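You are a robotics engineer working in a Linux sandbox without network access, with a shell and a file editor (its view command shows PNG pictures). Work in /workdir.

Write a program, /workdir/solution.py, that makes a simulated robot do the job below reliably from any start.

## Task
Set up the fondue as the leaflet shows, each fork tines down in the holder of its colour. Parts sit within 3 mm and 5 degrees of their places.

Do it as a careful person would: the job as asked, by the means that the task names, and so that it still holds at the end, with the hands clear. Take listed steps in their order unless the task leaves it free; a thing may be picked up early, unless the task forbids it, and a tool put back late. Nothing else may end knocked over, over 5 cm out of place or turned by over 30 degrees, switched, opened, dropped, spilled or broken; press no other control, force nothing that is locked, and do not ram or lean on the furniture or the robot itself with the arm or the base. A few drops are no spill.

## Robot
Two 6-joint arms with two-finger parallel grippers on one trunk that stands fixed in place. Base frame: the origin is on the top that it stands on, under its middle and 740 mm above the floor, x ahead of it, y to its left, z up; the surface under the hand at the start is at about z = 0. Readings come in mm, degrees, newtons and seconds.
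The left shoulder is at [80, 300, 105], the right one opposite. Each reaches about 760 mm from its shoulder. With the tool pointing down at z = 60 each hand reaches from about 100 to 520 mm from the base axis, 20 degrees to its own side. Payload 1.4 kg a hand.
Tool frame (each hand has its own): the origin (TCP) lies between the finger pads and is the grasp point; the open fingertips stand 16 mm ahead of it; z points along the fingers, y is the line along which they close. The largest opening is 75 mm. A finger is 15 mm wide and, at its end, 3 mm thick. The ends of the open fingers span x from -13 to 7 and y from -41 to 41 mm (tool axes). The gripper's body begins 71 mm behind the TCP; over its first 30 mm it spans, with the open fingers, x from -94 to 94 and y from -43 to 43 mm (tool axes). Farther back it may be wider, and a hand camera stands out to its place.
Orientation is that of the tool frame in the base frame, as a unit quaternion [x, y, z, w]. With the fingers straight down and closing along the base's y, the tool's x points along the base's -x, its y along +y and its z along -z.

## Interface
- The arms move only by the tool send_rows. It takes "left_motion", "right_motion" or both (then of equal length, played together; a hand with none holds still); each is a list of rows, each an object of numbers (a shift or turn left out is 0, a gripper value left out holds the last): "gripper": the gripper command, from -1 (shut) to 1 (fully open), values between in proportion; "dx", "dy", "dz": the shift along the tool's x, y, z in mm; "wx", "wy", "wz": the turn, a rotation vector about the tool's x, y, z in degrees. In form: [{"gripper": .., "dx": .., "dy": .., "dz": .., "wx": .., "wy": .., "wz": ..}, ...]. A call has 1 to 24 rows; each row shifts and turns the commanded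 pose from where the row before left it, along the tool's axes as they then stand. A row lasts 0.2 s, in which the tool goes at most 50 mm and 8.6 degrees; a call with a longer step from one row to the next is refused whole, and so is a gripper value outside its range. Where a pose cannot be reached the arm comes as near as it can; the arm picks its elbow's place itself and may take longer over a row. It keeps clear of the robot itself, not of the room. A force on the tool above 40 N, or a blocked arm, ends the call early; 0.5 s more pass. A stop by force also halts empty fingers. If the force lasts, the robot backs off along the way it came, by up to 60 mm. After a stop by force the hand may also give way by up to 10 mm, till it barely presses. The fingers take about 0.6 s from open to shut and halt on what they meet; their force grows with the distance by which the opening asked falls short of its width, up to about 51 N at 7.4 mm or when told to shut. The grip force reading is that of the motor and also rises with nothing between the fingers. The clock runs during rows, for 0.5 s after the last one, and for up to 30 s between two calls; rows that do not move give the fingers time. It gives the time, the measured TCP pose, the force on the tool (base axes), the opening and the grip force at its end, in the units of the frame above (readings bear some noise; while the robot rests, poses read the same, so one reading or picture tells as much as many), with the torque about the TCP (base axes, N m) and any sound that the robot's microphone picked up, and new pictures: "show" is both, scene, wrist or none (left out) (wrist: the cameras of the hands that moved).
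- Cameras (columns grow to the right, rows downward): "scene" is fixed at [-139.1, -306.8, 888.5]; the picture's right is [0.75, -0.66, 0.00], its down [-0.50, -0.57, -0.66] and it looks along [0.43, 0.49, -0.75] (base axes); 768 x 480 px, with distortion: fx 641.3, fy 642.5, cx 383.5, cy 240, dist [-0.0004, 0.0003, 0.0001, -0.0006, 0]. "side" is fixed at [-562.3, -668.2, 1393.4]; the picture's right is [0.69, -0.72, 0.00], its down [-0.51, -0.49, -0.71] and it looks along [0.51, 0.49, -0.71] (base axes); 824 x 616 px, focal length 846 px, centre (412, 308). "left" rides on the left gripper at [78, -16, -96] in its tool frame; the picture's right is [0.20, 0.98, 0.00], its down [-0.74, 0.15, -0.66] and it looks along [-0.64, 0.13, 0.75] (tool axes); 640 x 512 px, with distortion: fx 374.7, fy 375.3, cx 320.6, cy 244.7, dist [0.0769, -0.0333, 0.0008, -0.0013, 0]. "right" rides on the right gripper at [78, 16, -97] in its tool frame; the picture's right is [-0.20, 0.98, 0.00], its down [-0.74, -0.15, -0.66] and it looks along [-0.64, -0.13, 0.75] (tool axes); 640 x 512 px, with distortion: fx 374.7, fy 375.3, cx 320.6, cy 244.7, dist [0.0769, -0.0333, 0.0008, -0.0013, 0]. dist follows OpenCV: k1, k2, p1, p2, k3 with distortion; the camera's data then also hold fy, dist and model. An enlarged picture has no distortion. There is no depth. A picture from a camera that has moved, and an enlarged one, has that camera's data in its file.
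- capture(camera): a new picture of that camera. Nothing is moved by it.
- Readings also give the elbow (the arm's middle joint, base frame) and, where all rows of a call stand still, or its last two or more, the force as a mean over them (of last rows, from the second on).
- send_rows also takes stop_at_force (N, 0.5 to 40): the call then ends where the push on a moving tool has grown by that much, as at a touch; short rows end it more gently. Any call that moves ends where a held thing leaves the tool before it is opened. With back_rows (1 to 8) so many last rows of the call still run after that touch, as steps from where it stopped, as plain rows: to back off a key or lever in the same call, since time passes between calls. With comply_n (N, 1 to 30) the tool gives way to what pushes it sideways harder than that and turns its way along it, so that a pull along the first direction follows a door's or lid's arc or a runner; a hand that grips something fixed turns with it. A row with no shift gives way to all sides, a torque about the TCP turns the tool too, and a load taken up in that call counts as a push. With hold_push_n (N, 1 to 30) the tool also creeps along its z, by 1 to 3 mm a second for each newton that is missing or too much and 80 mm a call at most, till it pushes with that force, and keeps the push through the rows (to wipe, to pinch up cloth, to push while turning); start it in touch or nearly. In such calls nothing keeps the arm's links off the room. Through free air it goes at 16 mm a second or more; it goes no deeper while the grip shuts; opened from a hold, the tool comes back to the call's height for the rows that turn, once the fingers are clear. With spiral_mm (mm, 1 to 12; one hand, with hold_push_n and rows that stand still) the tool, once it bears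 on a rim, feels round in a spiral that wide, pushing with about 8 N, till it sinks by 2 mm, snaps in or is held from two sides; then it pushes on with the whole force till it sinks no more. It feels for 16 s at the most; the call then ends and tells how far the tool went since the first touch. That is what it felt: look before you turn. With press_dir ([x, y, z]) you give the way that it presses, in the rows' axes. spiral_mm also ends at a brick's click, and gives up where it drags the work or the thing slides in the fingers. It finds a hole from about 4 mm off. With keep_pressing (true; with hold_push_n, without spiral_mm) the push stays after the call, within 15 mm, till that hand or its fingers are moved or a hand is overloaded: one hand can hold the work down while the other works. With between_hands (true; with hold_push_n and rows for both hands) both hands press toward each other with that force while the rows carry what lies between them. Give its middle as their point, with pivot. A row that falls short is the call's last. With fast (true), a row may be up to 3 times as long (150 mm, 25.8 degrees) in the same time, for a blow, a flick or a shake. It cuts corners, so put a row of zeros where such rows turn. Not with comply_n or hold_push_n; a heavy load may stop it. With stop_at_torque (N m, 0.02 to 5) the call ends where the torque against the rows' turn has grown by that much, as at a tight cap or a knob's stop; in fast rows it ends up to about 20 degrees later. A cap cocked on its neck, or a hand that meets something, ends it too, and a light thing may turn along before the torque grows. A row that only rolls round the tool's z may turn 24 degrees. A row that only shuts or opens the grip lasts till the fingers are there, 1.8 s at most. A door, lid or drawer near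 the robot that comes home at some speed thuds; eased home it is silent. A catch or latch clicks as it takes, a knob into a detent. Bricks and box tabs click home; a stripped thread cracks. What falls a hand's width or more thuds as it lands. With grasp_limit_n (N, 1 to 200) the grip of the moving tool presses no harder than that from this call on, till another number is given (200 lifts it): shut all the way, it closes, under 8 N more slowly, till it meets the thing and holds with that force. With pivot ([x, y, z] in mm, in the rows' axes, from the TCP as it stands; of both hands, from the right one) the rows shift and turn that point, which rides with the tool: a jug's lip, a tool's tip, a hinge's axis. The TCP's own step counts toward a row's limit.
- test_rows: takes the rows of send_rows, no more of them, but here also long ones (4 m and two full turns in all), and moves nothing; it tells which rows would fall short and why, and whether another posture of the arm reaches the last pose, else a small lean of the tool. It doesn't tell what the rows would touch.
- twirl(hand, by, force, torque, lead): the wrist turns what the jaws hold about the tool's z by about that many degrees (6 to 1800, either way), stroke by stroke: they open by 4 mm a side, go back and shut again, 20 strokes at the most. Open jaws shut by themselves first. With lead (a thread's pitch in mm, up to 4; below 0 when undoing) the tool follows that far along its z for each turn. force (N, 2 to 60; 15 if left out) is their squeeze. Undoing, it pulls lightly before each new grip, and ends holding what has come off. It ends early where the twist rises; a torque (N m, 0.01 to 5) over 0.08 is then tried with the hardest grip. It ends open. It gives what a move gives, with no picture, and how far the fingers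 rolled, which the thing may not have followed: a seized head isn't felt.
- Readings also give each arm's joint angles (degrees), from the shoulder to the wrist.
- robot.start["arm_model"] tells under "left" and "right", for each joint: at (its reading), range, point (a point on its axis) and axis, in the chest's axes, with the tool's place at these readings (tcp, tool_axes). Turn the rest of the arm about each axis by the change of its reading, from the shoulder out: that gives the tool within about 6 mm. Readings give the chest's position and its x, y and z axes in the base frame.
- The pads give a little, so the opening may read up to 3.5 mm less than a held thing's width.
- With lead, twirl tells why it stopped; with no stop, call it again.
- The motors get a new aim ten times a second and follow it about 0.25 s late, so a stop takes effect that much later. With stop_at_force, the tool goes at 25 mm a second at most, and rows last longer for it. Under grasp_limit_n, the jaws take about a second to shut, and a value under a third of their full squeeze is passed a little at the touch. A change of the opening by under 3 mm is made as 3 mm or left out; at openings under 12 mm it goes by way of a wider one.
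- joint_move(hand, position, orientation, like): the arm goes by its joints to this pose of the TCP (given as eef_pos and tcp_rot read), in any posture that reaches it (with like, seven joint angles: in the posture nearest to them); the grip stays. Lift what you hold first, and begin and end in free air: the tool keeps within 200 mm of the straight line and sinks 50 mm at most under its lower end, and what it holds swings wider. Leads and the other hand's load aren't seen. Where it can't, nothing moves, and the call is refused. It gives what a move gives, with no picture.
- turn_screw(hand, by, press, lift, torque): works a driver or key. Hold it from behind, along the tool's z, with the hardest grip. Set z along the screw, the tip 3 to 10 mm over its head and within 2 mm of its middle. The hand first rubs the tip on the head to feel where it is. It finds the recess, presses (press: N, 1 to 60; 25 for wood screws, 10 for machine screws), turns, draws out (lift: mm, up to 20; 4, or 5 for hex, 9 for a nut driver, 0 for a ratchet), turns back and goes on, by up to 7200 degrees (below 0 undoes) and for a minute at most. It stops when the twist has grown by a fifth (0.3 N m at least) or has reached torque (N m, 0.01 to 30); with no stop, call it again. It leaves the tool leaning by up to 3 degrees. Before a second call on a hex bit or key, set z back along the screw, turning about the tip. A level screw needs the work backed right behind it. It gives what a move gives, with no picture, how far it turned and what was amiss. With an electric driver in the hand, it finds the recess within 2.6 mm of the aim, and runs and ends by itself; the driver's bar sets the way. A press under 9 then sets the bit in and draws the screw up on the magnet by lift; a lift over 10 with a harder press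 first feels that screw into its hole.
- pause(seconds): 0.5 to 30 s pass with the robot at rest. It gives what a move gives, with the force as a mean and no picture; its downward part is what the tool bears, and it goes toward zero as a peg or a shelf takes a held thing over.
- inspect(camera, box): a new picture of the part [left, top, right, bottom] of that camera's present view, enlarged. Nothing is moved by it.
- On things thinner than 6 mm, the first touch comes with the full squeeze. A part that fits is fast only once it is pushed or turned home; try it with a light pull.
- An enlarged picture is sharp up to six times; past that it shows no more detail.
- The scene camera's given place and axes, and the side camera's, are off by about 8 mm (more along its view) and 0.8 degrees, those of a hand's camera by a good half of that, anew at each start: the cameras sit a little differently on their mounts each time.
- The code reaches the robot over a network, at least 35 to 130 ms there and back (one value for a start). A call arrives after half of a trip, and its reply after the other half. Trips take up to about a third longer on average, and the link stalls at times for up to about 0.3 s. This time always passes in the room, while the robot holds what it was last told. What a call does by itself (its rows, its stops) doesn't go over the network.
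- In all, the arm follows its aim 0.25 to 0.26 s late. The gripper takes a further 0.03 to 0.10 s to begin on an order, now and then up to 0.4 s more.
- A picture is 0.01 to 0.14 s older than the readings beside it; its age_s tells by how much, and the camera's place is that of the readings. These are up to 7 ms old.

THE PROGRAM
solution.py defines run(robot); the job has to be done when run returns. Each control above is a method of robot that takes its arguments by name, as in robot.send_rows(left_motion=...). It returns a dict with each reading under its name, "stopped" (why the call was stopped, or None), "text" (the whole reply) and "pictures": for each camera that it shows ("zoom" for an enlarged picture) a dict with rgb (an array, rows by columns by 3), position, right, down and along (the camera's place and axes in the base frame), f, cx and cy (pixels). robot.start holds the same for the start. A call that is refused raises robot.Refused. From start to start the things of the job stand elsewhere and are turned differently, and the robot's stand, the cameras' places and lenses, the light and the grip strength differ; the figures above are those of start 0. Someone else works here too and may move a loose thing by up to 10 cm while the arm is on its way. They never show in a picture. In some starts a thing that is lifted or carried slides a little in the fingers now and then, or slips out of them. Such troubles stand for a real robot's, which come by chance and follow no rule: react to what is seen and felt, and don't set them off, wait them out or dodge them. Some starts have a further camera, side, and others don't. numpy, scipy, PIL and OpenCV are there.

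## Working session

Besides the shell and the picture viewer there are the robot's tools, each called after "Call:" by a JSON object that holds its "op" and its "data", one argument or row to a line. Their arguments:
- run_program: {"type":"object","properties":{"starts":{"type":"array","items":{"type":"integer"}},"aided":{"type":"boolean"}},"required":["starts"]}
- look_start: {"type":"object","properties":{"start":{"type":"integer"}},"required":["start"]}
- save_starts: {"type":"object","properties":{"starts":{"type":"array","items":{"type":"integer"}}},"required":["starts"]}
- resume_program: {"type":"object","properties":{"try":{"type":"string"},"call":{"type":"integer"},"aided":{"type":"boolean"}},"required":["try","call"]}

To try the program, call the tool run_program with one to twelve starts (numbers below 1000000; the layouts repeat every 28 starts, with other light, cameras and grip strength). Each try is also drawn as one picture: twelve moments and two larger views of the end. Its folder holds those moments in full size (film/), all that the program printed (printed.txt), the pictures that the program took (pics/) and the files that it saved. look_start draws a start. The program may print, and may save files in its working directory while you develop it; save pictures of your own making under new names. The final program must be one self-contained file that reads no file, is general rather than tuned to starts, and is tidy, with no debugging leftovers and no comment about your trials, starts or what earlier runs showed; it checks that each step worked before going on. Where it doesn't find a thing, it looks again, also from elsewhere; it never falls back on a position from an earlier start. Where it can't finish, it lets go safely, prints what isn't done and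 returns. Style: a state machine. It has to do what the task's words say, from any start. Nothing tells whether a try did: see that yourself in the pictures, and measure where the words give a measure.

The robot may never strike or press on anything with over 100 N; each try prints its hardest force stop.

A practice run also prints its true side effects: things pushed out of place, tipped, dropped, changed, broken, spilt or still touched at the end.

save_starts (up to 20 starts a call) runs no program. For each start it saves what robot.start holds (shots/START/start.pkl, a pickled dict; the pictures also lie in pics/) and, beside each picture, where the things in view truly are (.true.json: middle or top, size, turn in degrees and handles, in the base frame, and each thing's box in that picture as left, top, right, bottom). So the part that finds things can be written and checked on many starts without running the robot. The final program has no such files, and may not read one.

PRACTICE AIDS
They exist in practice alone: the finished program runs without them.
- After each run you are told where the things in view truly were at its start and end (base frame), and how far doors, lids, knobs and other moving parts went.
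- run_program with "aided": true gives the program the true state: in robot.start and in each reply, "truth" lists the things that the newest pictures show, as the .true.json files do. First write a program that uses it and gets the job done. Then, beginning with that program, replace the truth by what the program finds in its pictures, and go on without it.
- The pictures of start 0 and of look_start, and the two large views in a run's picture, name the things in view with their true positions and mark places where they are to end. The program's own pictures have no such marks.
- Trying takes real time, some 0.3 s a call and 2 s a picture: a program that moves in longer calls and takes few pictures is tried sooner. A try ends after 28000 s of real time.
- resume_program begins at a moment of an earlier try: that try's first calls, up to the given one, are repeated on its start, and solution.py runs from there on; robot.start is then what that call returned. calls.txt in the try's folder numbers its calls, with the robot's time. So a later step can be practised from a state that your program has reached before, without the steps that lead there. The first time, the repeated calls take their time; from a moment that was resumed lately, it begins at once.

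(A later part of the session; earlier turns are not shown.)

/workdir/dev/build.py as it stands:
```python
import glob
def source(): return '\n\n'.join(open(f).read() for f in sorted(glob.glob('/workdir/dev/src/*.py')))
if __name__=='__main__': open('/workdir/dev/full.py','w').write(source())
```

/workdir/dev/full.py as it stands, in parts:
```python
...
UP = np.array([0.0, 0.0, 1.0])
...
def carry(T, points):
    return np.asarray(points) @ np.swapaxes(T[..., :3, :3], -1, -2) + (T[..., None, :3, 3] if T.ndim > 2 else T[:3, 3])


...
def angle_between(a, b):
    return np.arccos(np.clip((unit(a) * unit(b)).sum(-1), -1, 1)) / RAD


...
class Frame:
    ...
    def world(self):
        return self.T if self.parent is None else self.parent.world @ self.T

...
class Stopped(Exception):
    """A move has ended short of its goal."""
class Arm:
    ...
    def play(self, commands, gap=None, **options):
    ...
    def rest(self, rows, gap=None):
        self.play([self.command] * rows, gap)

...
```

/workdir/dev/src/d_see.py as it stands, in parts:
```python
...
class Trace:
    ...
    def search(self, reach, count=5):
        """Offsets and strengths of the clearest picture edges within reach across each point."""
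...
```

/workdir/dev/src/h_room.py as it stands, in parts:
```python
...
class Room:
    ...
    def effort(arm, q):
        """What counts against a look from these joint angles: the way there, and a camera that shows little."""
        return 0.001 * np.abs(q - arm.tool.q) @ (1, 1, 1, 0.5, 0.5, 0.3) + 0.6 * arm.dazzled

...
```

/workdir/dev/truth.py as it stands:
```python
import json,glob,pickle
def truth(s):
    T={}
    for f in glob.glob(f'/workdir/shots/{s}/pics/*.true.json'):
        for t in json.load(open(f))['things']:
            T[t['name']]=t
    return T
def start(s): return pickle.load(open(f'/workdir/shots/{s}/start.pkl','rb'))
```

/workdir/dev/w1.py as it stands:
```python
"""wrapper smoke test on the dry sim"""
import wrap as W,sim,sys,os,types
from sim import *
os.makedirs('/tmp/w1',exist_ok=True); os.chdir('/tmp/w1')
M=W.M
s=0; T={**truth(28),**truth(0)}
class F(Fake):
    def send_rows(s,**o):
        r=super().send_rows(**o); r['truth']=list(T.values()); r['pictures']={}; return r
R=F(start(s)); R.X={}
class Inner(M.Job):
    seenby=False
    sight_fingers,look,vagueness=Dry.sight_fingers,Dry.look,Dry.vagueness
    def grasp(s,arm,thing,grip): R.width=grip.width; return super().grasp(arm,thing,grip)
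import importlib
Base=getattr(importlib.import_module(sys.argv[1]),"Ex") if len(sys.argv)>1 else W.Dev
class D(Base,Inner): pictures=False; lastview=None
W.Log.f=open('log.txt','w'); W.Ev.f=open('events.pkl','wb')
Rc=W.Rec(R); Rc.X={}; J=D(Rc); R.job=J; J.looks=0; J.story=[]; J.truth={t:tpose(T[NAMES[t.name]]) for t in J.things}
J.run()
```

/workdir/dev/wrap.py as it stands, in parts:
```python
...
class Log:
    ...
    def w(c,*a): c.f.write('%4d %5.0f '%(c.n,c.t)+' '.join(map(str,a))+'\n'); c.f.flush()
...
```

```bash
cd /workdir/dev; sed -i 's/0.6 \* arm.dazzled/0.5 * arm.dazzled/' src/h_room.py; python build.py; cat > drops.py <<'E'
"""Practice only: lets things fall on purpose to exercise the recovery."""
import os,re
import wrap as W
from wrap import *
PLAN={
 107:[('burner',.5),('blue fork',.15)],
 109:[('flame ring',.85),('yellow fork',.5)],
 110:[('stand',.4),('green fork',.9)],
 111:[('pot',.3),('white fork',0)],
 113:[('splash guard',.85),('blue fork',.7)],
 114:[('lid',.8),('green fork',.3)],
 115:[('stand',.9),('yellow fork',1)],
 117:[('pot',.9),('white fork',.6)],
 119:[('flame ring',.4),('lid',.45),('blue fork',0)],
 122:[('burner',.9),('splash guard',.4),('white fork',.95)],
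}
class Ex(W.Dev):
    plan={}
    def go(s,arm,goal):
        if not(arm.held and arm.held.name in s.plan): return super().go(arm,goal)
        share=s.plan.pop(arm.held.name); play=arm.play
        def part(commands,gap=None,**o):
            del arm.play
            n=int(share*len(commands))
            if n: play(commands[:n],gap,**o)
            Log.w('DROP',arm.held.name,'from',carry(arm.held.world,arm.held.shape.middle),'tilt %.0f'%angle_between(arm.held.world[:3,2],UP))
            arm.rest(3,min(arm.gap+25,75)); arm.rest(3); arm.rest(4,0)
            raise Stopped('the held thing left the tool')
        arm.play=part
        return super().go(arm,goal)
def run(robot):
    m=re.search(r'start(\d+)',os.getcwd()); Ex.plan=dict(PLAN.get(int(m[1]),[])) if m else {}
    W.run(robot,Ex)
E
export OMP_NUM_THREADS=1 OPENBLAS_NUM_THREADS=1; time python w1.py drops; tail -3 /tmp/w1/log.txt; grep -c SETBACK /tmp/w1/log.txt; tail -25 sim.py
```

```text
The fondue is set up.
 273     0  MISFIT white fork 0.87 [  -1.76   -1.91    0.      1.84    0.63 -135.08] abs [ 2.03 -1.62  0.  ] TRUE [133.17 -51.98 -78.  ] tilt 87
 273     0  MISFIT white fork 0.87 [  -1.76   -1.91    0.      1.84    0.63 -135.08] abs [ 2.03 -1.62  0.  ] TRUE [133.17 -51.98 -78.  ] tilt 87
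 273     0 FINISH white fork
0
        s.looks+=1; seen=collections.defaultdict(lambda:None)
        if focus and focus.parent is not s.slate and focus.parent is not arm.tool and not arm.held and norm(focus.world[:3,3]-s.seat(focus)[:3,3])<100 and not s.seenby:
            s.seenby=True; e=arm.camera.world[:3,3]-focus.world[:3,3]; s.story.append('w%d/%d'%(90-angle_between(e,UP),norm(e)))
        for t in s.things:
            if not t.known and framed(arm.camera.world,carry(s.truth[t],[t.shape.middle]),600)[0]:
                t.T=s.truth[t]; t.known=True
            if t.known: t.missing=False; seen[t]=True
        s.bare_votes[framed(arm.camera.world,TABLE,600)&(s.nearest(TABLE+(0,0,1),[*arm.robot.X.values(),*[Frame(t.world if t.known else s.truth[t],shape=t.shape) for t in s.things]])>22)&(TABLE[:,0]<660)&(TABLE[:,0]>110)]=1; s.claim([t for t in s.standing() if t.parent is None])
        for f,h in zip(s.forks,HOLDERS): f.offset=(*h,HOLDER_FLOOR)
        return seen
    def grasp(s,arm,thing,grip):
        arm.robot.width=grip.width; tilt=angle_between((thing.world@grip.pose)[:3,2],-UP)
        s.story.append('%s:%s%d'%(thing.name[:3] if grip.kind!='take' else '>',arm.name[0].upper(),tilt)); return super().grasp(arm,thing,grip)
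    def set_down(s): r=super().set_down(); s.story.append('(%d,%d)'%tuple(carry(s.thing.world,s.thing.shape.middle)[:2])); return r
    def best_outlook(s,arm,thing,eyes):
        t=time.time(); r=super().best_outlook(arm,thing,eyes); s.story.append('[%.2f %.1fs]'%(r[0],time.time()-t)); return r
if __name__=='__main__':
  for s in map(int,sys.argv[1:]):
    T=truth(s); 
    for o in (s+28,s-28):
        if 0<=o<40: T={**truth(o),**T}
    if any(n not in T for n in NAMES.values()): print(s,'no truth',[n for n in NAMES.values() if n not in T]); continue
    R=Fake(start(s)); J=Dry(R); R.job=J; R.X=extras(s,T); J.looks=0; J.story=[]; t0=time.time()
    J.truth={t:tpose(T[NAMES[t.name]]) for t in J.things}
    J.run(); print(s,' '.join(J.story),'|',R.calls,R.rows,J.looks,'%ds route %d max %d'%(time.time()-t0,J.rt,J.rmax),sorted(J.vias.items()),{k:v for k,v in R.worst.items() if v[0]<15},flush=True)
real	0m19.403s
user	0m19.147s
sys	0m0.221s
```

```bash
cd /workdir/dev; export OMP_NUM_THREADS=1 OPENBLAS_NUM_THREADS=1; (python sim.py $(seq 0 2 27) > /tmp/s0.txt 2>&1 &) ; python sim.py $(seq 1 2 27) > /tmp/s1.txt 2>&1; sleep 20; cat /tmp/s0.txt /tmp/s1.txt | grep -v "is set up" | sed -E 's/\[[0-9.]+ [0-9.]+s\] ?//g; s/w[0-9]+\/[0-9]+ ?//g' | sed -E 's/route.*\] \{/{/' | cut -c1-260
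```

```text
0 bur:L20 fla:L19 sta:L19 pot:R40 (219,120) pot:L20 spl:R29 (219,120) spl:L30 lid:L29 blu:R23 yel:R12 gre:R23 whi:R20 >:L73 | 297 1776 112 26s {}
2 bur:L40 fla:L19 sta:L19 pot:R50 spl:R29 (280,40) spl:L29 lid:L40 blu:R20 >:L85 yel:L23 gre:R20 >:L76 whi:L23 | 297 1759 108 28s {'rest': (14, 'r0', [32, 49, 59, 52, 47, 71], 'pot', ['grasp', 'settle', 'approach'])}
4 bur:L20 fla:L19 sta:L19 pot:R40 (199,20) pot:L20 spl:R19 (219,140) spl:L30 lid:L40 blu:R12 yel:R20 >:L72 gre:R15 (210,-90) gre:R16 whi:R12 (295,-160) whi:R16 | 327 1824 126 25s {'rest': (13, 'l0', [-60, 41, 77, 25, 14, 18], 'lid', ['grasp', 'settle', 'approa
6 bur:L20 fla:L10 sta:L19 pot:R50 [inf 0.1s] [inf 0.1s] spl:R40 (200,80) spl:L30 lid:L29 blu:L23 yel:L23 gre:R20 >:L67 whi:L23 | 272 1576 98 24s {}
8 bur:L19 fla:L19 sta:L19 pot:L40 spl:R19 (199,20) spl:L20 lid:L40 blu:R28 yel:R26 gre:R28 whi:R15 | 278 1649 99 22s {'mill': (4, 'r1', [-27, -47, 125, 81, -48, 92], 'survey', ['look_for', 'explore', 'look_from'])}
10 bur:L29 fla:L29 sta:L50 pot:L40 spl:L40 lid:L40 blu:L15 yel:L15 gre:L23 whi:L15 | 256 1480 92 14s {}
12 bur:L20 fla:L19 sta:L19 pot:L50 spl:R19 (220,-39) spl:L30 lid:L40 blu:R26 yel:R28 gre:R32 whi:R23 | 277 1662 100 22s {'rest': (11, 'l0', [-38, 51, 57, 33, -36, -45], 'pot', ['grasp'])}
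14 bur:L19 fla:L19 sta:L19 pot:L40 spl:R19 (199,20) spl:L30 lid:L40 blu:R26 yel:R28 gre:R20 >:L60 whi:R15 (275,-140) whi:R13 | 304 1868 110 26s {'mill': (9, 'r1', [14, 40, 69, 52, 3, 8], 'splas', ['grasp', 'settle', 'approach'])}
16 bur:L20 fla:L20 sta:L19 pot:R40 (199,40) pot:L20 spl:R19 (219,140) spl:L30 lid:L40 blu:R15 yel:R15 gre:R15 whi:R15 | 288 1603 104 21s {}
18 bur:L19 fla:L19 sta:L19 pot:L50 spl:R19 (180,-39) spl:L40 lid:L40 blu:R10 >:L78 yel:R10 >:L86 gre:R20 >:L69 whi:R23 | 316 2013 117 31s {}
20 bur:L19 fla:L40 sta:L19 pot:L40 spl:R19 (199,120) spl:L30 lid:L40 blu:R26 yel:R15 gre:R15 whi:R15 | 276 1688 98 18s {'mill': (5, 'r1', [-27, -47, 124, 81, -47, 91], 'survey', ['look_for', 'explore', 'park'])}
22 bur:L20 fla:L10 sta:L19 pot:R40 spl:R40 lid:L40 blu:R15 yel:L23 gre:R20 >:L93 whi:L20 | 264 1576 94 17s {'mill': (4, 'r1', [-27, -47, 125, 81, -48, 92], 'survey', ['look_for', 'explore', 'look_from'])}
24 bur:L19 fla:L19 sta:L19 pot:R50 spl:R9 (199,80) spl:L30 lid:L40 blu:R20 >:L99 yel:R20 >:L71 gre:R11 whi:R11 | 295 1823 108 31s {}
26 bur:L19 fla:L19 sta:L19 pot:R50 spl:R9 (179,80) spl:L40 lid:L29 blu:R20 >:L91 yel:R20 >:L86 gre:R20 >:L60 whi:L23 | 307 1823 114 22s {}
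1 bur:L20 fla:L19 sta:L40 pot:L30 spl:L40 lid:L29 blu:L15 yel:L15 gre:L23 whi:L15 | 253 1432 93 18s {}
3 bur:L19 fla:L20 sta:L19 pot:L50 spl:R29 (219,160) spl:L30 lid:L40 blu:R12 yel:R10 >:L60 gre:R15 whi:L18 (209,-79) whi:R16 | 300 1776 110 27s {}
5 bur:L10 fla:L19 sta:L19 pot:R30 spl:R40 lid:L29 blu:R26 yel:L23 gre:R20 >:L58 whi:L20 | 259 1507 94 16s {'leafF': (1, 'l0', [19, 26, 84, 50, 3, 9], 'stand', ['draw_off', 'slide'])}
7 bur:L19 fla:L40 sta:L19 pot:L40 spl:R19 (199,-79) spl:L29 lid:L40 blu:R11 yel:R11 gre:R11 whi:R11 | 281 1732 98 21s {'mill': (3, 'r1', [-28, -47, 125, 82, -49, 91], 'survey', ['look_for', 'explore', 'look_from'])}
9 bur:L20 fla:L19 sta:L29 pot:R40 (219,60) pot:L20 spl:R19 (219,40) spl:L30 lid:L40 blu:R12 yel:R20 >:L89 gre:R26 (219,-44) gre:R16 whi:L20 (230,109) whi:R16 | 347 2058 129 28s {}
11 bur:L19 fla:L9 sta:L19 pot:R50 spl:R40 (500,-39) spl:L39 lid:L40 blu:R11 yel:R10 >:L96 gre:R10 >:L88 whi:R10 >:L47 | 317 2030 117 28s {'mill': (8, 'r1', [15, -27, 97, 80, 11, -82], 'splas', ['best_pick', 'look_for_room', 'explore'])}
13 bur:L19 fla:L19 sta:L19 pot:L40 spl:R19 (219,120) spl:L30 lid:L40 blu:R26 yel:R28 gre:R32 whi:R10 >:L83 | 290 1790 105 23s {'mill': (10, 'r1', [19, -19, 106, 70, 24, -83], 'survey', ['look_for', 'explore', 'park'])}
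15 bur:L10 fla:L20 sta:L29 pot:R40 (239,140) pot:L20 spl:R29 (220,120) spl:L30 lid:L40 blu:R11 yel:R11 gre:R11 whi:R15 | 288 1619 104 19s {}
17 bur:L10 fla:L19 sta:L29 pot:R40 (239,20) pot:L20 spl:R19 (240,-39) spl:L30 lid:L40 blu:R28 yel:R15 gre:R23 whi:R20 >:L86 | 302 1799 110 20s {}
19 bur:L20 fla:L19 sta:L19 pot:L40 spl:R19 (199,120) spl:L30 lid:L29 blu:R26 yel:R28 gre:R20 >:L77 whi:L20 (210,149) whi:R16 | 308 1926 112 35s {'mill': (5, 'r1', [-27, -47, 124, 81, -47, 91], 'survey', ['look_for', 'explore', 'park'])}
21 bur:L19 fla:L19 sta:L19 pot:R50 spl:R19 (219,-19) spl:L30 lid:L40 blu:R11 yel:R20 >:L99 gre:R20 >:L71 whi:L20 | 297 1721 110 29s {}
23 bur:L19 fla:L29 sta:L19 pot:L40 spl:L40 lid:L40 blu:R26 yel:R28 gre:R15 whi:R15 (500,-170) whi:R10 >:L72 | 285 1723 104 27s {'mill': (5, 'r1', [-27, -47, 124, 81, -47, 91], 'survey', ['look_for', 'explore', 'park'])}
25 bur:L9 fla:L19 sta:L19 pot:R50 spl:L40 lid:L40 blu:R15 yel:R20 >:L97 gre:R20 >:L71 whi:L20 | 277 1618 100 28s {}
27 bur:L19 fla:L10 sta:L19 pot:L50 spl:R29 (199,60) spl:L30 lid:L40 blu:R12 yel:R10 >:L95 gre:R15 (350,-200) gre:R12 whi:L20 (264,-119) whi:R16 | 318 1881 117 20s {}
```

```bash
cd /workdir; cat solution.py; printf 'import sys\nsys.path.insert(0,"/workdir/dev")\nfrom drops import run\n' > solution.py; cp -r dev/src dev/old/src_v8
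```

```text
import sys
sys.path.insert(0,'/workdir/dev')
from wrap import run
```

Call:
{"op": "run_program", "data": {
  "starts": [78,80,107,109,110,111,113,114,115,117,119,122],
  "aided": true
}}

```text
start 78: the program ran to its end; ended at 1140 s after 768 calls; force stops 0; side effects: none; picture: runs/018_start78/film.png
truly, at the start (base frame, mm): fondue slate middle [312.0, 213.0, 34.0], turned 21.0 degrees; blue fondue fork middle [404.0, -6.0, 15.0], turned 5.0 degrees; yellow fondue fork middle [333.0, -12.0, 15.0], turned 5.0 degrees; green fondue fork middle [440.0, -3.0, 15.0], turned 5.0 degrees; white fondue fork middle [369.0, -9.0, 15.0], turned 5.0 degrees; fondue burner middle [294.0, 384.0, 16.0], turned -92.0 degrees; flame ring middle [207.0, 433.0, 6.0], turned -34.0 degrees; pot stand middle [488.0, 432.0, 36.0], turned -80.0 degrees; fondue pot middle [552.0, -53.0, 28.0], turned -90.0 degrees; splash guard middle [476.0, -184.0, 12.0], turned -84.0 degrees; fondue lid middle [251.0, -137.0, 15.0], turned 107.0 degrees; new cone middle [238.0, -286.0, 17.0], turned -90.0 degrees; fork rest middle [388.0, -14.0, 6.0], turned -85.0 degrees; leaflet middle [644.0, 232.0, 133.0], turned -109.0 degrees; crank nut middle [186.0, -406.0, 125.0], turned -90.0 degrees; bridge bar middle [186.0, -406.0, 93.0], turned -90.0 degrees
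truly, at the end (base frame, mm): fondue slate middle [312.0, 213.0, 34.0], turned 21.0 degrees; blue fondue fork middle [413.0, 191.0, 93.0], turned -51.0 degrees; yellow fondue fork middle [392.0, 222.0, 92.0], turned -55.0 degrees; green fondue fork middle [384.0, 264.0, 92.0], turned -19.0 degrees; white fondue fork middle [372.0, 296.0, 93.0], turned -75.0 degrees; fondue burner middle [289.0, 204.0, 30.0], turned 170.0 degrees; flame ring middle [289.0, 203.0, 43.0], turned -159.0 degrees; pot stand middle [289.0, 204.0, 50.0], turned -100.0 degrees; fondue pot middle [289.0, 205.0, 106.0], turned 20.0 degrees; splash guard middle [289.0, 205.0, 139.0], turned -10.0 degrees; fondue lid middle [289.0, 205.0, 161.0], turned 174.0 degrees; crank nut middle [186.0, -406.0, 125.0], turned -90.0 degrees; bridge bar middle [186.0, -406.0, 93.0], turned -90.0 degrees; mill crank middle [146.0, -406.0, 121.0], turned -180.0 degrees; leaflet middle [394.0, -496.0, 133.0], turned -109.0 degrees; coffee mill middle [186.0, -406.0, 63.0], turned -90.0 degrees
Setback in hand_over: the blue fork is not where it was
The fondue is set up.

start 80: the program ran to its end; ended at 1143 s after 905 calls; force stops 0; side effects: none; picture: runs/018_start80/film.png
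truly, at the start (base frame, mm): fondue slate middle [380.0, 204.0, 34.0], turned 91.0 degrees; blue fondue fork middle [442.0, -4.0, 15.0], turned 8.0 degrees; yellow fondue fork middle [371.0, -14.0, 15.0], turned 8.0 degrees; green fondue fork middle [478.0, 1.0, 15.0], turned 8.0 degrees; white fondue fork middle [406.0, -9.0, 15.0], turned 8.0 degrees; fondue burner middle [264.0, 372.0, 16.0], turned 49.0 degrees; flame ring middle [309.0, 470.0, 6.0], turned 48.0 degrees; pot stand middle [528.0, 430.0, 36.0], turned -90.0 degrees; fondue pot middle [602.0, -53.0, 28.0], turned -90.0 degrees; splash guard middle [529.0, -180.0, 12.0], turned -87.0 degrees; fondue lid middle [225.0, -61.0, 15.0], turned 21.0 degrees; new cone middle [288.0, -286.0, 17.0], turned -90.0 degrees; crank nut middle [236.0, -406.0, 125.0], turned -90.0 degrees; bridge bar middle [236.0, -406.0, 93.0], turned -90.0 degrees; leaflet middle [449.0, -497.0, 133.0], turned -110.0 degrees; coffee mill middle [236.0, -406.0, 63.0], turned -90.0 degrees
truly, at the end (base frame, mm): fondue slate middle [380.0, 204.0, 34.0], turned 91.0 degrees; blue fondue fork middle [438.0, 288.0, 93.0], turned -62.0 degrees; yellow fondue fork middle [396.0, 283.0, 93.0], turned 174.0 degrees; green fondue fork middle [357.0, 283.0, 93.0], turned 143.0 degrees; white fondue fork middle [319.0, 282.0, 93.0], turned 158.0 degrees; fondue burner middle [380.0, 180.0, 30.0], turned -40.0 degrees; flame ring middle [380.0, 180.0, 43.0], turned -44.0 degrees; pot stand middle [380.0, 179.0, 50.0], turned -149.0 degrees; fondue pot middle [380.0, 179.0, 106.0], turned -90.0 degrees; splash guard middle [380.0, 179.0, 139.0], turned -59.0 degrees; fondue lid middle [381.0, 179.0, 161.0], turned 83.0 degrees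; crank nut middle [236.0, -406.0, 125.0], turned -90.0 degrees; new cone middle [288.0, -286.0, 17.0], turned -90.0 degrees; leaflet middle [449.0, -497.0, 133.0], turned -110.0 degrees
Setback in check: the pot does not sit right
Setback in pick: stopped in row 8 (left hand): the held thing left the tool; the commanded pose is now the measured one
The fondue is set up.

start 107: the program ran to its end; ended at 755 s after 318 calls; force stops 0; side effects: none; picture: runs/018_start107/film.png
truly, at the start (base frame, mm): fondue slate middle [397.0, 227.0, 34.0], turned -90.0 degrees; blue fondue fork middle [398.0, 7.0, 15.0], turned 4.0 degrees; yellow fondue fork middle [326.0, 2.0, 15.0], turned 4.0 degrees; green fondue fork middle [434.0, 9.0, 15.0], turned 4.0 degrees; white fondue fork middle [362.0, 4.0, 15.0], turned 4.0 degrees; fondue burner middle [246.0, 214.0, 16.0], turned -172.0 degrees; flame ring middle [279.0, 525.0, 6.0], turned -65.0 degrees; pot stand middle [419.0, 435.0, 36.0], turned -76.0 degrees; fondue pot middle [552.0, -53.0, 28.0], turned -90.0 degrees; splash guard middle [343.0, -178.0, 12.0], turned -78.0 degrees; fondue lid middle [133.0, 7.0, 15.0], turned 123.0 degrees; new cone middle [238.0, -286.0, 17.0], turned -90.0 degrees; leaflet middle [644.0, 232.0, 133.0], turned -109.0 degrees; fork rest middle [382.0, -1.0, 6.0], turned -86.0 degrees; crank nut middle [186.0, -406.0, 125.0], turned -90.0 degrees; leaflet middle [394.0, -496.0, 133.0], turned -109.0 degrees
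truly, at the end (base frame, mm): 
Setback in place: the held thing left the tool
Setback in pick: the burner is not where it was
Setback in pick: the burner is not where it was
Setback in pick: the burner is not where it was
Setback in pick: the burner is not where it was
Setback in pick: the burner is not where it was
Setback in choose: the burner can't be found
Setback in pick: the burner is not where it was
Setback in pick: the burner is not where it was
Setback in pick: the burner is not where it was
Not done: burner, flame ring, stand, pot, splash guard, lid, blue fork, yellow fork, green fork, white fork

start 109: the program ran to its end; ended at 686 s after 326 calls; force stops 0; side effects: none; picture: runs/018_start109/film.png
truly, at the start (base frame, mm): fondue slate middle [387.0, 184.0, 34.0], turned 0.0 degrees; blue fondue fork middle [461.0, 5.0, 15.0], turned 4.0 degrees; yellow fondue fork middle [389.0, 0.0, 15.0], turned 4.0 degrees; green fondue fork middle [497.0, 8.0, 15.0], turned 4.0 degrees; white fondue fork middle [425.0, 2.0, 15.0], turned 4.0 degrees; fondue burner middle [311.0, 434.0, 16.0], turned 138.0 degrees; flame ring middle [279.0, 325.0, 6.0], turned -142.0 degrees; pot stand middle [517.0, 385.0, 36.0], turned -99.0 degrees; fondue pot middle [602.0, -53.0, 28.0], turned -90.0 degrees; splash guard middle [443.0, -170.0, 12.0], turned -26.0 degrees; fondue lid middle [281.0, -157.0, 15.0], turned 115.0 degrees; new cone middle [288.0, -286.0, 17.0], turned -90.0 degrees; crank nut middle [236.0, -406.0, 125.0], turned -90.0 degrees; bridge bar middle [236.0, -406.0, 93.0], turned -90.0 degrees; leaflet middle [448.0, -496.0, 133.0], turned -110.0 degrees; coffee mill middle [236.0, -406.0, 63.0], turned -90.0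 degrees
truly, at the end (base frame, mm): fondue slate middle [387.0, 184.0, 34.0], turned 0.0 degrees; blue fondue fork middle [461.0, 5.0, 15.0], turned 4.0 degrees; yellow fondue fork middle [389.0, 0.0, 15.0], turned 4.0 degrees; green fondue fork middle [497.0, 8.0, 15.0], turned 4.0 degrees; white fondue fork middle [425.0, 2.0, 15.0], turned 4.0 degrees; fondue burner middle [362.0, 184.0, 30.0], turned 64.0 degrees; flame ring middle [338.0, 196.0, 38.0], turned 123.0 degrees; pot stand middle [517.0, 385.0, 36.0], turned -99.0 degrees; fondue pot middle [602.0, -53.0, 28.0], turned -90.0 degrees; splash guard middle [443.0, -170.0, 12.0], turned -26.0 degrees; fondue lid middle [281.0, -157.0, 15.0], turned 115.0 degrees; crank nut middle [236.0, -406.0, 125.0], turned -90.0 degrees; mill crank middle [196.0, -406.0, 121.0], turned -180.0 degrees; bridge bar middle [236.0, -406.0, 93.0], turned -90.0 degrees; coffee mill middle [236.0, -406.0, 63.0], turned -90.0 degrees; new cone middle [288.0, -286.0, 17.0], turned -90.0 degrees
Setback in place: the held thing left the tool
Setback in check: the flame ring is not to be seen in its place
Setback in choose: the flame ring can't be found
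Setback in choose: the flame ring can't be found
Setback in pick: the flame ring is not where it was
Setback in pick: the flame ring is not where it was
Setback in pick: the flame ring is not where it was
Setback in pick: the flame ring is not where it was
Setback in pick: the flame ring is not where it was
Setback in pick: the flame ring is not where it was
Not done: flame ring, stand, pot, splash guard, lid, blue fork, yellow fork, green fork, white fork

start 110: the program ran to its end; ended at 1702 s after 691 calls; force stops 0; side effects: none; picture: runs/018_start110/film.png
truly, at the start (base frame, mm): fondue slate middle [366.0, 216.0, 34.0], turned -17.0 degrees; blue fondue fork middle [453.0, -2.0, 15.0], turned -4.0 degrees; yellow fondue fork middle [381.0, 3.0, 15.0], turned -4.0 degrees; green fondue fork middle [489.0, -5.0, 15.0], turned -4.0 degrees; white fondue fork middle [417.0, 0.0, 15.0], turned -4.0 degrees; fondue burner middle [386.0, 521.0, 16.0], turned 20.0 degrees; flame ring middle [396.0, 413.0, 6.0], turned 66.0 degrees; pot stand middle [537.0, 427.0, 36.0], turned -70.0 degrees; fondue pot middle [598.0, -54.0, 28.0], turned -89.0 degrees; splash guard middle [504.0, -191.0, 12.0], turned -94.0 degrees; fondue lid middle [240.0, -29.0, 15.0], turned -137.0 degrees; new cone middle [288.0, -286.0, 17.0], turned -90.0 degrees; crank nut middle [236.0, -406.0, 125.0], turned -90.0 degrees; bridge bar middle [236.0, -406.0, 93.0], turned -90.0 degrees; leaflet middle [447.0, -496.0, 133.0], turned -110.0 degrees; coffee mill middle [236.0, -406.0, 63.0], turned -90.0 degrees
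truly, at the end (base frame, mm): fondue slate middle [366.0, 216.0, 34.0], turned -17.0 degrees; blue fondue fork middle [453.0, -2.0, 15.0], turned -4.0 degrees; yellow fondue fork middle [381.0, 3.0, 15.0], turned -4.0 degrees; green fondue fork middle [489.0, -5.0, 15.0], turned -4.0 degrees; white fondue fork middle [417.0, 0.0, 15.0], turned -4.0 degrees; fondue burner middle [343.0, 224.0, 30.0], turned -42.0 degrees; flame ring middle [343.0, 224.0, 43.0], turned 118.0 degrees; pot stand middle [451.0, 471.0, 44.0], turned 114.0 degrees; fondue pot middle [598.0, -54.0, 28.0], turned -89.0 degrees; splash guard middle [504.0, -191.0, 12.0], turned -94.0 degrees; fondue lid middle [240.0, -29.0, 15.0], turned -137.0 degrees; crank nut middle [236.0, -406.0, 125.0], turned -90.0 degrees; mill crank middle [196.0, -406.0, 121.0], turned -180.0 degrees; bridge bar middle [236.0, -406.0, 93.0], turned -90.0 degrees; coffee mill middle [236.0, -406.0, 63.0], turned -90.0 degrees; new cone middle [288.0, -286.0, 17.0], turned -90.0 degrees
Setback in place: the held thing left the tool
Setback in choose: the stand can't be found
Setback in choose: the stand can't be found
Setback in choose: the stand can't be found
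Setback in choose: the stand can't be found
Setback in choose: the stand can't be found
Setback in choose: the stand can't be found
Setback in choose: the stand can't be found
Setback in choose: the stand can't be found
Setback in choose: the stand can't be found
Not done: stand, pot, splash guard, lid, blue fork, yellow fork, green fork, white fork

start 111: the program ran to its end; ended at 1454 s after 1037 calls; force stops 0; side effects: none; picture: runs/018_start111/film.png
truly, at the start (base frame, mm): fondue slate middle [447.0, 227.0, 34.0], turned -90.0 degrees; blue fondue fork middle [382.0, -4.0, 15.0], turned -5.0 degrees; yellow fondue fork middle [311.0, 3.0, 15.0], turned -5.0 degrees; green fondue fork middle [418.0, -7.0, 15.0], turned -5.0 degrees; white fondue fork middle [347.0, 0.0, 15.0], turned -5.0 degrees; fondue burner middle [274.0, 180.0, 16.0], turned 96.0 degrees; flame ring middle [256.0, 310.0, 6.0], turned 91.0 degrees; pot stand middle [423.0, 441.0, 36.0], turned -81.0 degrees; fondue pot middle [602.0, -53.0, 28.0], turned -90.0 degrees; splash guard middle [502.0, -184.0, 12.0], turned -95.0 degrees; fondue lid middle [240.0, -136.0, 15.0], turned -9.0 degrees; new cone middle [288.0, -286.0, 17.0], turned -90.0 degrees; crank nut middle [236.0, -406.0, 125.0], turned -90.0 degrees; bridge bar middle [236.0, -406.0, 93.0], turned -90.0 degrees; leaflet middle [447.0, -497.0, 133.0], turned -110.0 degrees; coffee mill middle [236.0, -406.0, 63.0], turned -90.0 degrees
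truly, at the end (base frame, mm): fondue slate middle [447.0, 227.0, 34.0], turned -90.0 degrees; blue fondue fork middle [392.0, 143.0, 93.0], turned -127.0 degrees; yellow fondue fork middle [428.0, 141.0, 92.0], turned -158.0 degrees; green fondue fork middle [468.0, 148.0, 93.0], turned -53.0 degrees; white fondue fork middle [503.0, 141.0, 92.0], turned 172.0 degrees; fondue burner middle [447.0, 251.0, 30.0], turned 80.0 degrees; flame ring middle [447.0, 252.0, 43.0], turned -90.0 degrees; pot stand middle [447.0, 252.0, 50.0], turned -90.0 degrees; fondue pot middle [445.0, 253.0, 106.0], turned -90.0 degrees; splash guard middle [445.0, 253.0, 139.0], turned 120.0 degrees; fondue lid middle [446.0, 253.0, 161.0], turned 66.0 degrees; crank nut middle [236.0, -406.0, 125.0], turned -90.0 degrees; mill crank middle [196.0, -406.0, 121.0], turned -180.0 degrees; bridge bar middle [236.0, -406.0, 93.0], turned -90.0 degrees; coffee mill middle [236.0, -406.0, 63.0], turned -90.0 degrees; new cone middle [288.0, -286.0, 17.0], turned -90.0 degrees
Setback in place: the held thing left the tool
Setback in check: the pot does not sit right
Setback in check: the pot does not sit right
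Setback in set_down: the held thing left the tool
The fondue is set up.

start 113: the program ran to its end; ended at 1858 s after 819 calls; force stops 0; side effects: none; picture: runs/018_start113/film.png
truly, at the start (base frame, mm): fondue slate middle [359.0, 401.0, 34.0], turned -164.0 degrees; blue fondue fork middle [448.0, 199.0, 15.0], turned 0.0 degrees; yellow fondue fork middle [376.0, 199.0, 15.0], turned 0.0 degrees; green fondue fork middle [484.0, 199.0, 15.0], turned 0.0 degrees; white fondue fork middle [412.0, 199.0, 15.0], turned 0.0 degrees; fondue burner middle [289.0, 599.0, 16.0], turned -119.0 degrees; flame ring middle [381.0, 589.0, 6.0], turned -56.0 degrees; pot stand middle [537.0, 627.0, 36.0], turned -70.0 degrees; fondue pot middle [602.0, 147.0, 28.0], turned -90.0 degrees; splash guard middle [533.0, 16.0, 12.0], turned -90.0 degrees; fondue lid middle [257.0, 167.0, 15.0], turned -99.0 degrees; crank nut middle [236.0, -206.0, 125.0], turned -90.0 degrees; bridge bar middle [236.0, -206.0, 93.0], turned -90.0 degrees; leaflet middle [444.0, -296.0, 133.0], turned -109.0 degrees; mill crank middle [196.0, -206.0, 121.0], turned -180.0 degrees; coffee mill middle [236.0, -206.0, 63.0], turned -90.0 degrees
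truly, at the end (base frame, mm): fondue slate middle [359.0, 401.0, 34.0], turned -164.0 degrees; blue fondue fork middle [448.0, 199.0, 15.0], turned 0.0 degrees; yellow fondue fork middle [376.0, 199.0, 15.0], turned 0.0 degrees; green fondue fork middle [484.0, 199.0, 15.0], turned 0.0 degrees; white fondue fork middle [412.0, 199.0, 15.0], turned 0.0 degrees; fondue burner middle [384.0, 408.0, 30.0], turned -179.0 degrees; flame ring middle [384.0, 408.0, 43.0], turned -74.0 degrees; pot stand middle [384.0, 408.0, 50.0], turned -164.0 degrees; fondue pot middle [384.0, 408.0, 106.0], turned 17.0 degrees; splash guard middle [469.0, 344.0, 21.0], turned 162.0 degrees; fondue lid middle [257.0, 167.0, 15.0], turned -99.0 degrees; crank nut middle [236.0, -206.0, 125.0], turned -90.0 degrees; mill crank middle [196.0, -206.0, 121.0], turned -180.0 degrees; leaflet middle [444.0, -296.0, 133.0], turned -109.0 degrees; coffee mill middle [236.0, -206.0, 63.0], turned -90.0 degrees; yellow tray middle [198.0, -376.0, 11.0], turned -90.0 degrees
Setback in place: the held thing left the tool
Setback in choose: the splash guard can't be found
Setback in choose: the splash guard can't be found
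Setback in choose: the splash guard can't be found
Setback in choose: the splash guard can't be found
Setback in choose: the splash guard can't be found
Setback in choose: the splash guard can't be found
Setback in choose: the splash guard can't be found
Setback in choose: the splash guard can't be found
Setback in choose: the splash guard can't be found
Not done: splash guard, lid, blue fork, yellow fork, green fork, white fork

start 114: the program ran to its end; ended at 2047 s after 956 calls; force stops 0; side effects: none; picture: runs/018_start114/film.png
truly, at the start (base frame, mm): fondue slate middle [316.0, 226.0, 34.0], turned 9.0 degrees; blue fondue fork middle [453.0, -18.0, 15.0], turned -8.0 degrees; yellow fondue fork middle [381.0, -8.0, 15.0], turned -8.0 degrees; green fondue fork middle [488.0, -23.0, 15.0], turned -8.0 degrees; white fondue fork middle [417.0, -13.0, 15.0], turned -8.0 degrees; fondue burner middle [348.0, 506.0, 16.0], turned -87.0 degrees; flame ring middle [342.0, 409.0, 6.0], turned 108.0 degrees; pot stand middle [531.0, 418.0, 36.0], turned -71.0 degrees; fondue pot middle [601.0, -62.0, 28.0], turned -90.0 degrees; splash guard middle [516.0, -191.0, 12.0], turned -93.0 degrees; fondue lid middle [230.0, -63.0, 15.0], turned -64.0 degrees; new cone middle [288.0, -286.0, 17.0], turned -90.0 degrees; crank nut middle [236.0, -406.0, 125.0], turned -90.0 degrees; bridge bar middle [236.0, -406.0, 93.0], turned -90.0 degrees; leaflet middle [446.0, -496.0, 133.0], turned -109.0 degrees; coffee mill middle [236.0, -406.0, 63.0], turned -90.0 degrees
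truly, at the end (base frame, mm): fondue slate middle [316.0, 226.0, 34.0], turned 9.0 degrees; blue fondue fork middle [453.0, -18.0, 15.0], turned -8.0 degrees; yellow fondue fork middle [381.0, -8.0, 15.0], turned -8.0 degrees; green fondue fork middle [488.0, -23.0, 15.0], turned -8.0 degrees; white fondue fork middle [417.0, -13.0, 15.0], turned -8.0 degrees; fondue burner middle [291.0, 222.0, 30.0], turned 76.0 degrees; flame ring middle [291.0, 222.0, 43.0], turned 54.0 degrees; pot stand middle [292.0, 222.0, 50.0], turned 9.0 degrees; fondue pot middle [292.0, 222.0, 106.0], turned 10.0 degrees; splash guard middle [292.0, 222.0, 139.0], turned -8.0 degrees; fondue lid middle [345.0, 53.0, 17.0], turned 102.0 degrees; crank nut middle [236.0, -406.0, 125.0], turned -90.0 degrees; mill crank middle [196.0, -406.0, 121.0], turned -180.0 degrees; bridge bar middle [236.0, -406.0, 93.0], turned -90.0 degrees; coffee mill middle [236.0, -406.0, 63.0], turned -90.0 degrees; new cone middle [288.0, -286.0, 17.0], turned -90.0 degrees
Setback in place: stopped in row 23 (left hand): the held thing left the tool; the commanded pose is now the measured one
Setback in check: the burner does not sit right
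Setback in place: the held thing left the tool
Setback in choose: the lid can't be found
Setback in choose: the lid can't be found
Setback in choose: the lid can't be found
Setback in choose: the lid can't be found
Setback in choose: the lid can't be found
Setback in choose: the lid can't be found
Setback in choose: the lid can't be found
Setback in choose: the lid can't be found
Setback in choose: the lid can't be found
Not done: lid, blue fork, yellow fork, green fork, white fork

start 115: the program ran to its end; ended at 1179 s after 899 calls; force stops 0; side effects: none; picture: runs/018_start115/film.png
truly, at the start (base frame, mm): fondue slate middle [447.0, 227.0, 34.0], turned -90.0 degrees; blue fondue fork middle [370.0, -9.0, 15.0], turned 5.0 degrees; yellow fondue fork middle [299.0, -14.0, 15.0], turned 5.0 degrees; green fondue fork middle [406.0, -6.0, 15.0], turned 5.0 degrees; white fondue fork middle [335.0, -11.0, 15.0], turned 5.0 degrees; fondue burner middle [289.0, 264.0, 16.0], turned 47.0 degrees; flame ring middle [331.0, 412.0, 6.0], turned -74.0 degrees; pot stand middle [461.0, 460.0, 36.0], turned -85.0 degrees; fondue pot middle [589.0, -56.0, 28.0], turned -92.0 degrees; splash guard middle [538.0, -191.0, 12.0], turned -93.0 degrees; fondue lid middle [349.0, -189.0, 15.0], turned 60.0 degrees; new cone middle [288.0, -286.0, 17.0], turned -90.0 degrees; crank nut middle [236.0, -406.0, 125.0], turned -90.0 degrees; bridge bar middle [236.0, -406.0, 93.0], turned -90.0 degrees; leaflet middle [445.0, -496.0, 133.0], turned -109.0 degrees; coffee mill middle [236.0, -406.0, 63.0], turned -90.0 degrees
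truly, at the end (base frame, mm): fondue slate middle [447.0, 227.0, 34.0], turned -90.0 degrees; blue fondue fork middle [393.0, 142.0, 92.0], turned -127.0 degrees; yellow fondue fork middle [431.0, 144.0, 93.0], turned -83.0 degrees; green fondue fork middle [469.0, 145.0, 93.0], turned -100.0 degrees; white fondue fork middle [504.0, 141.0, 92.0], turned -178.0 degrees; fondue burner middle [447.0, 252.0, 30.0], turned 3.0 degrees; flame ring middle [447.0, 251.0, 43.0], turned -135.0 degrees; pot stand middle [447.0, 252.0, 50.0], turned -90.0 degrees; fondue pot middle [448.0, 252.0, 106.0], turned -89.0 degrees; splash guard middle [448.0, 252.0, 139.0], turned 89.0 degrees; fondue lid middle [448.0, 252.0, 161.0], turned 107.0 degrees; crank nut middle [236.0, -406.0, 125.0], turned -90.0 degrees; mill crank middle [196.0, -406.0, 121.0], turned -180.0 degrees; bridge bar middle [236.0, -406.0, 93.0], turned -90.0 degrees; coffee mill middle [236.0, -406.0, 63.0], turned -90.0 degrees; new cone middle [288.0, -286.0, 17.0], turned -90.0 degrees
Setback in place: the held thing left the tool
Setback in check: the stand does not sit right
Setback in check: the pot does not sit right
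Setback in hand_over: the held thing left the tool
The fondue is set up.

start 117: the program ran to its end; ended at 1821 s after 777 calls; force stops 0; side effects: none; picture: runs/018_start117/film.png
truly, at the start (base frame, mm): fondue slate middle [275.0, 172.0, 34.0], turned 8.0 degrees; blue fondue fork middle [394.0, -71.0, 15.0], turned -9.0 degrees; yellow fondue fork middle [323.0, -59.0, 15.0], turned -9.0 degrees; green fondue fork middle [429.0, -77.0, 15.0], turned -9.0 degrees; white fondue fork middle [358.0, -65.0, 15.0], turned -9.0 degrees; fondue burner middle [181.0, 321.0, 16.0], turned 164.0 degrees; flame ring middle [348.0, 374.0, 6.0], turned 98.0 degrees; pot stand middle [476.0, 387.0, 36.0], turned -81.0 degrees; fondue pot middle [550.0, -105.0, 28.0], turned -90.0 degrees; splash guard middle [486.0, -239.0, 12.0], turned -85.0 degrees; fondue lid middle [211.0, -93.0, 15.0], turned 58.0 degrees; fork rest middle [376.0, -75.0, 6.0], turned -99.0 degrees; new cone middle [238.0, -336.0, 17.0], turned -90.0 degrees; leaflet middle [612.0, 176.0, 133.0], turned -94.0 degrees; bridge bar middle [186.0, -456.0, 93.0], turned -90.0 degrees; leaflet middle [394.0, -546.0, 133.0], turned -109.0 degrees
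truly, at the end (base frame, mm): fondue slate middle [275.0, 172.0, 34.0], turned 8.0 degrees; blue fondue fork middle [394.0, -71.0, 15.0], turned -9.0 degrees; yellow fondue fork middle [323.0, -59.0, 15.0], turned -9.0 degrees; green fondue fork middle [429.0, -77.0, 15.0], turned -9.0 degrees; white fondue fork middle [358.0, -65.0, 15.0], turned -9.0 degrees; fondue burner middle [251.0, 169.0, 30.0], turned -174.0 degrees; flame ring middle [251.0, 168.0, 43.0], turned 8.0 degrees; pot stand middle [254.0, 171.0, 53.0], turned 128.0 degrees; fondue pot middle [305.0, 210.0, 102.0], turned -40.0 degrees; splash guard middle [486.0, -239.0, 12.0], turned -85.0 degrees; fondue lid middle [211.0, -93.0, 15.0], turned 58.0 degrees; crank nut middle [186.0, -456.0, 125.0], turned -90.0 degrees; bridge bar middle [186.0, -456.0, 93.0], turned -90.0 degrees; mill crank middle [146.0, -456.0, 121.0], turned -180.0 degrees; new cone middle [238.0, -336.0, 17.0], turned -90.0 degrees; coffee mill middle [186.0, -456.0, 63.0], turned -90.0 degrees
Setback in place: the held thing left the tool
Setback in choose: the pot can't be found
Setback in choose: the pot can't be found
Setback in choose: the pot can't be found
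Setback in choose: the pot can't be found
Setback in choose: the pot can't be found
Setback in choose: the pot can't be found
Setback in choose: the pot can't be found
Setback in choose: the pot can't be found
Setback in choose: the pot can't be found
Not done: pot, splash guard, lid, blue fork, yellow fork, green fork, white fork

start 119: the program ran to its end; ended at 1283 s after 925 calls; force stops 0; side effects: none; picture: runs/018_start119/film.png
truly, at the start (base frame, mm): fondue slate middle [354.0, 184.0, 34.0], turned -177.0 degrees; blue fondue fork middle [393.0, -19.0, 15.0], turned 12.0 degrees; yellow fondue fork middle [323.0, -34.0, 15.0], turned 12.0 degrees; green fondue fork middle [429.0, -11.0, 15.0], turned 12.0 degrees; white fondue fork middle [358.0, -27.0, 15.0], turned 12.0 degrees; fondue burner middle [349.0, 333.0, 16.0], turned 33.0 degrees; flame ring middle [234.0, 528.0, 6.0], turned 26.0 degrees; pot stand middle [475.0, 412.0, 36.0], turned -99.0 degrees; fondue pot middle [552.0, -53.0, 28.0], turned -90.0 degrees; splash guard middle [503.0, -184.0, 12.0], turned -95.0 degrees; fondue lid middle [103.0, 92.0, 15.0], turned 19.0 degrees; new cone middle [238.0, -286.0, 17.0], turned -90.0 degrees; fork rest middle [378.0, -29.0, 6.0], turned -78.0 degrees; leaflet middle [644.0, 232.0, 133.0], turned -109.0 degrees; leaflet middle [394.0, -496.0, 133.0], turned -109.0 degrees; bridge bar middle [186.0, -406.0, 93.0], turned -90.0 degrees
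truly, at the end (base frame, mm): fondue slate middle [354.0, 184.0, 34.0], turned -177.0 degrees; blue fondue fork middle [266.0, 240.0, 93.0], turned 177.0 degrees; yellow fondue fork middle [274.0, 196.0, 92.0], turned -125.0 degrees; green fondue fork middle [273.0, 158.0, 93.0], turned -155.0 degrees; white fondue fork middle [278.0, 120.0, 92.0], turned -139.0 degrees; fondue burner middle [379.0, 186.0, 30.0], turned 18.0 degrees; flame ring middle [379.0, 186.0, 43.0], turned -42.0 degrees; pot stand middle [379.0, 186.0, 50.0], turned -177.0 degrees; fondue pot middle [379.0, 185.0, 106.0], turned 3.0 degrees; splash guard middle [379.0, 185.0, 139.0], turned 95.0 degrees; fondue lid middle [379.0, 186.0, 161.0], turned 40.0 degrees; bridge bar middle [186.0, -406.0, 93.0], turned -90.0 degrees; mill crank middle [146.0, -406.0, 121.0], turned -180.0 degrees; leaflet middle [394.0, -496.0, 133.0], turned -109.0 degrees; new cone middle [238.0, -286.0, 17.0], turned -90.0 degrees; coffee mill middle [186.0, -406.0, 63.0], turned -90.0 degrees
Setback in place: the held thing left the tool
Setback in check: the pot does not sit right
Setback in place: the held thing left the tool
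Setback in hand_over: the held thing left the tool
The fondue is set up.

start 122: the program ran to its end; ended at 967 s after 681 calls; force stops 0; side effects: none; picture: runs/018_start122/film.png
truly, at the start (base frame, mm): fondue slate middle [497.0, 477.0, 34.0], turned -90.0 degrees; blue fondue fork middle [479.0, 240.0, 15.0], turned -1.0 degrees; yellow fondue fork middle [407.0, 241.0, 15.0], turned -1.0 degrees; green fondue fork middle [515.0, 240.0, 15.0], turned -1.0 degrees; white fondue fork middle [443.0, 241.0, 15.0], turned -1.0 degrees; fondue burner middle [350.0, 655.0, 16.0], turned -24.0 degrees; flame ring middle [330.0, 484.0, 6.0], turned -60.0 degrees; pot stand middle [561.0, 676.0, 36.0], turned -102.0 degrees; fondue pot middle [645.0, 160.0, 28.0], turned -99.0 degrees; splash guard middle [466.0, 76.0, 12.0], turned 166.0 degrees; fondue lid middle [326.0, 358.0, 15.0], turned 171.0 degrees; leaflet middle [494.0, -246.0, 133.0], turned -109.0 degrees; crank nut middle [286.0, -156.0, 125.0], turned -90.0 degrees; bridge bar middle [286.0, -156.0, 93.0], turned -90.0 degrees; coffee mill middle [286.0, -156.0, 63.0], turned -90.0 degrees; mill crank middle [246.0, -156.0, 121.0], turned -180.0 degrees
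truly, at the end (base frame, mm): fondue slate middle [497.0, 477.0, 34.0], turned -90.0 degrees; blue fondue fork middle [457.0, 246.0, 14.0], turned 2.0 degrees; yellow fondue fork middle [405.0, 243.0, 15.0], turned -1.0 degrees; green fondue fork middle [468.0, 261.0, 13.0], turned -172.0 degrees; white fondue fork middle [437.0, 243.0, 15.0], turned -2.0 degrees; fondue burner middle [497.0, 502.0, 30.0], turned -54.0 degrees; flame ring middle [497.0, 502.0, 43.0], turned -90.0 degrees; pot stand middle [497.0, 502.0, 50.0], turned -90.0 degrees; fondue pot middle [498.0, 503.0, 106.0], turned -135.0 degrees; splash guard middle [498.0, 503.0, 139.0], turned 150.0 degrees; fondue lid middle [497.0, 503.0, 161.0], turned -112.0 degrees; mill crank middle [246.0, -156.0, 121.0], turned -180.0 degrees; bridge bar middle [286.0, -156.0, 93.0], turned -90.0 degrees; yellow tray middle [248.0, -326.0, 11.0], turned -90.0 degrees; leaflet middle [494.0, -246.0, 133.0], turned -109.0 degrees; coffee mill middle [286.0, -156.0, 63.0], turned -90.0 degrees
Setback in place: the held thing left the tool
Setback in check: the burner does not sit right
Setback in place: the stand does not go down
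Setback in place: the stand does not go down
Setback in place: the stand is not in its seat
Setback in place: the held thing left the tool
Setback in place: the splash guard is not in its seat
Setback in pick: the fingers missed the blue fork
Setback in pick: the fingers missed the blue fork
Setback in pick: the blue fork is not where it was
Setback in pick: the fingers missed the blue fork
Setback in pick: no hand can get at the blue fork
Setback in pick: no hand can get at the blue fork
Setback in pick: no hand can get at the blue fork
Setback in pick: no hand can get at the blue fork
Setback in pick: no hand can get at the blue fork
Setback in pick: no hand can get at the blue fork
Not done: blue fork, yellow fork, green fork, white fork
```

```bash
cd /workdir/dev; for s in 107 109 110 111 113 114 115 117 119 122 80; do echo "== $s"; grep -A6 -E "DROP|STOPPED" ../runs/018_start$s/log.txt | grep -E "DROP|moved|STOPPED" | grep -v leaflet | sed 's/  */ /g' | cut -c1-150; done
```

```text
== 107
 74 141 DROP burner from [322.1 226.8 83.3] tilt 3
== 109
 115 179 DROP flame ring from [343.9 212.9 74.2] tilt 1
== 110
 153 221 DROP stand from [462.8 285.9 141.9] tilt 9
== 111
 193 260 DROP pot from [ 501.2 -113.1 277.6] tilt 21
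 194 261 moved splash guard [502.0, -184.0, 12.0] -> [522.0, -260.0, 14.0] tilt 2 yaw -103.0
 910 1253 DROP white fork from [346.2 -1.6 51. ] tilt 87
== 113
 280 407 DROP splash guard from [414.1 353.6 278.2] tilt 20
== 114
 73 139 STOPPED left stopped in row 23 (left hand): the held thing left the tool; the commanded pose is now the measured one [0.4, 1.0, -0.5]
 398 602 DROP lid from [300.7 172.1 206.7] tilt 4
== 115
 157 211 DROP stand from [444.4 266. 106.6] tilt 4
 574 737 DROP yellow fork from [387.9 -54.6 166.9] tilt 70
 575 739 moved green fondue fork [406.0, -6.0, 15.0] -> [410.0, -5.0, 15.0] tilt 87 yaw 2.0
== 117
 214 314 DROP pot from [313.7 162.2 184.5] tilt 8
== 119
 136 231 DROP flame ring from [372.1 435.4 122.9] tilt 5
 553 766 DROP lid from [299.3 56.5 160.5] tilt 12
 554 767 moved blue fondue fork [393.0, -19.0, 15.0] -> [401.0, -17.0, 14.0] tilt 87 yaw 37.0
 554 767 moved yellow fondue fork [323.0, -34.0, 15.0] -> [344.0, -26.0, 17.0] tilt 97 yaw 59.0
 554 767 moved white fondue fork [358.0, -27.0, 15.0] -> [359.0, -30.0, 15.0] tilt 87 yaw 10.0
 554 767 moved fork rest [378.0, -29.0, 6.0] -> [379.0, -31.0, 6.0] tilt 0 yaw -77.0
 555 768 moved yellow fondue fork [344.0, -26.0, 17.0] -> [340.0, -31.0, 16.0] tilt 97 yaw -149.0
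 638 885 DROP blue fork from [399.7 -31.8 44. ] tilt 87
== 122
 91 168 DROP burner from [481.9 537.3 74.7] tilt 4
 441 617 DROP splash guard from [534.3 260.4 137.6] tilt 1
 442 618 moved green fondue fork [515.0, 240.0, 15.0] -> [493.0, 256.0, 14.0] tilt 87 yaw -3.0
== 80
 459 564 STOPPED left stopped in row 8 (left hand): the held thing left the tool; the commanded pose is now the measured one [0.3, -0.7, -0.8]
```

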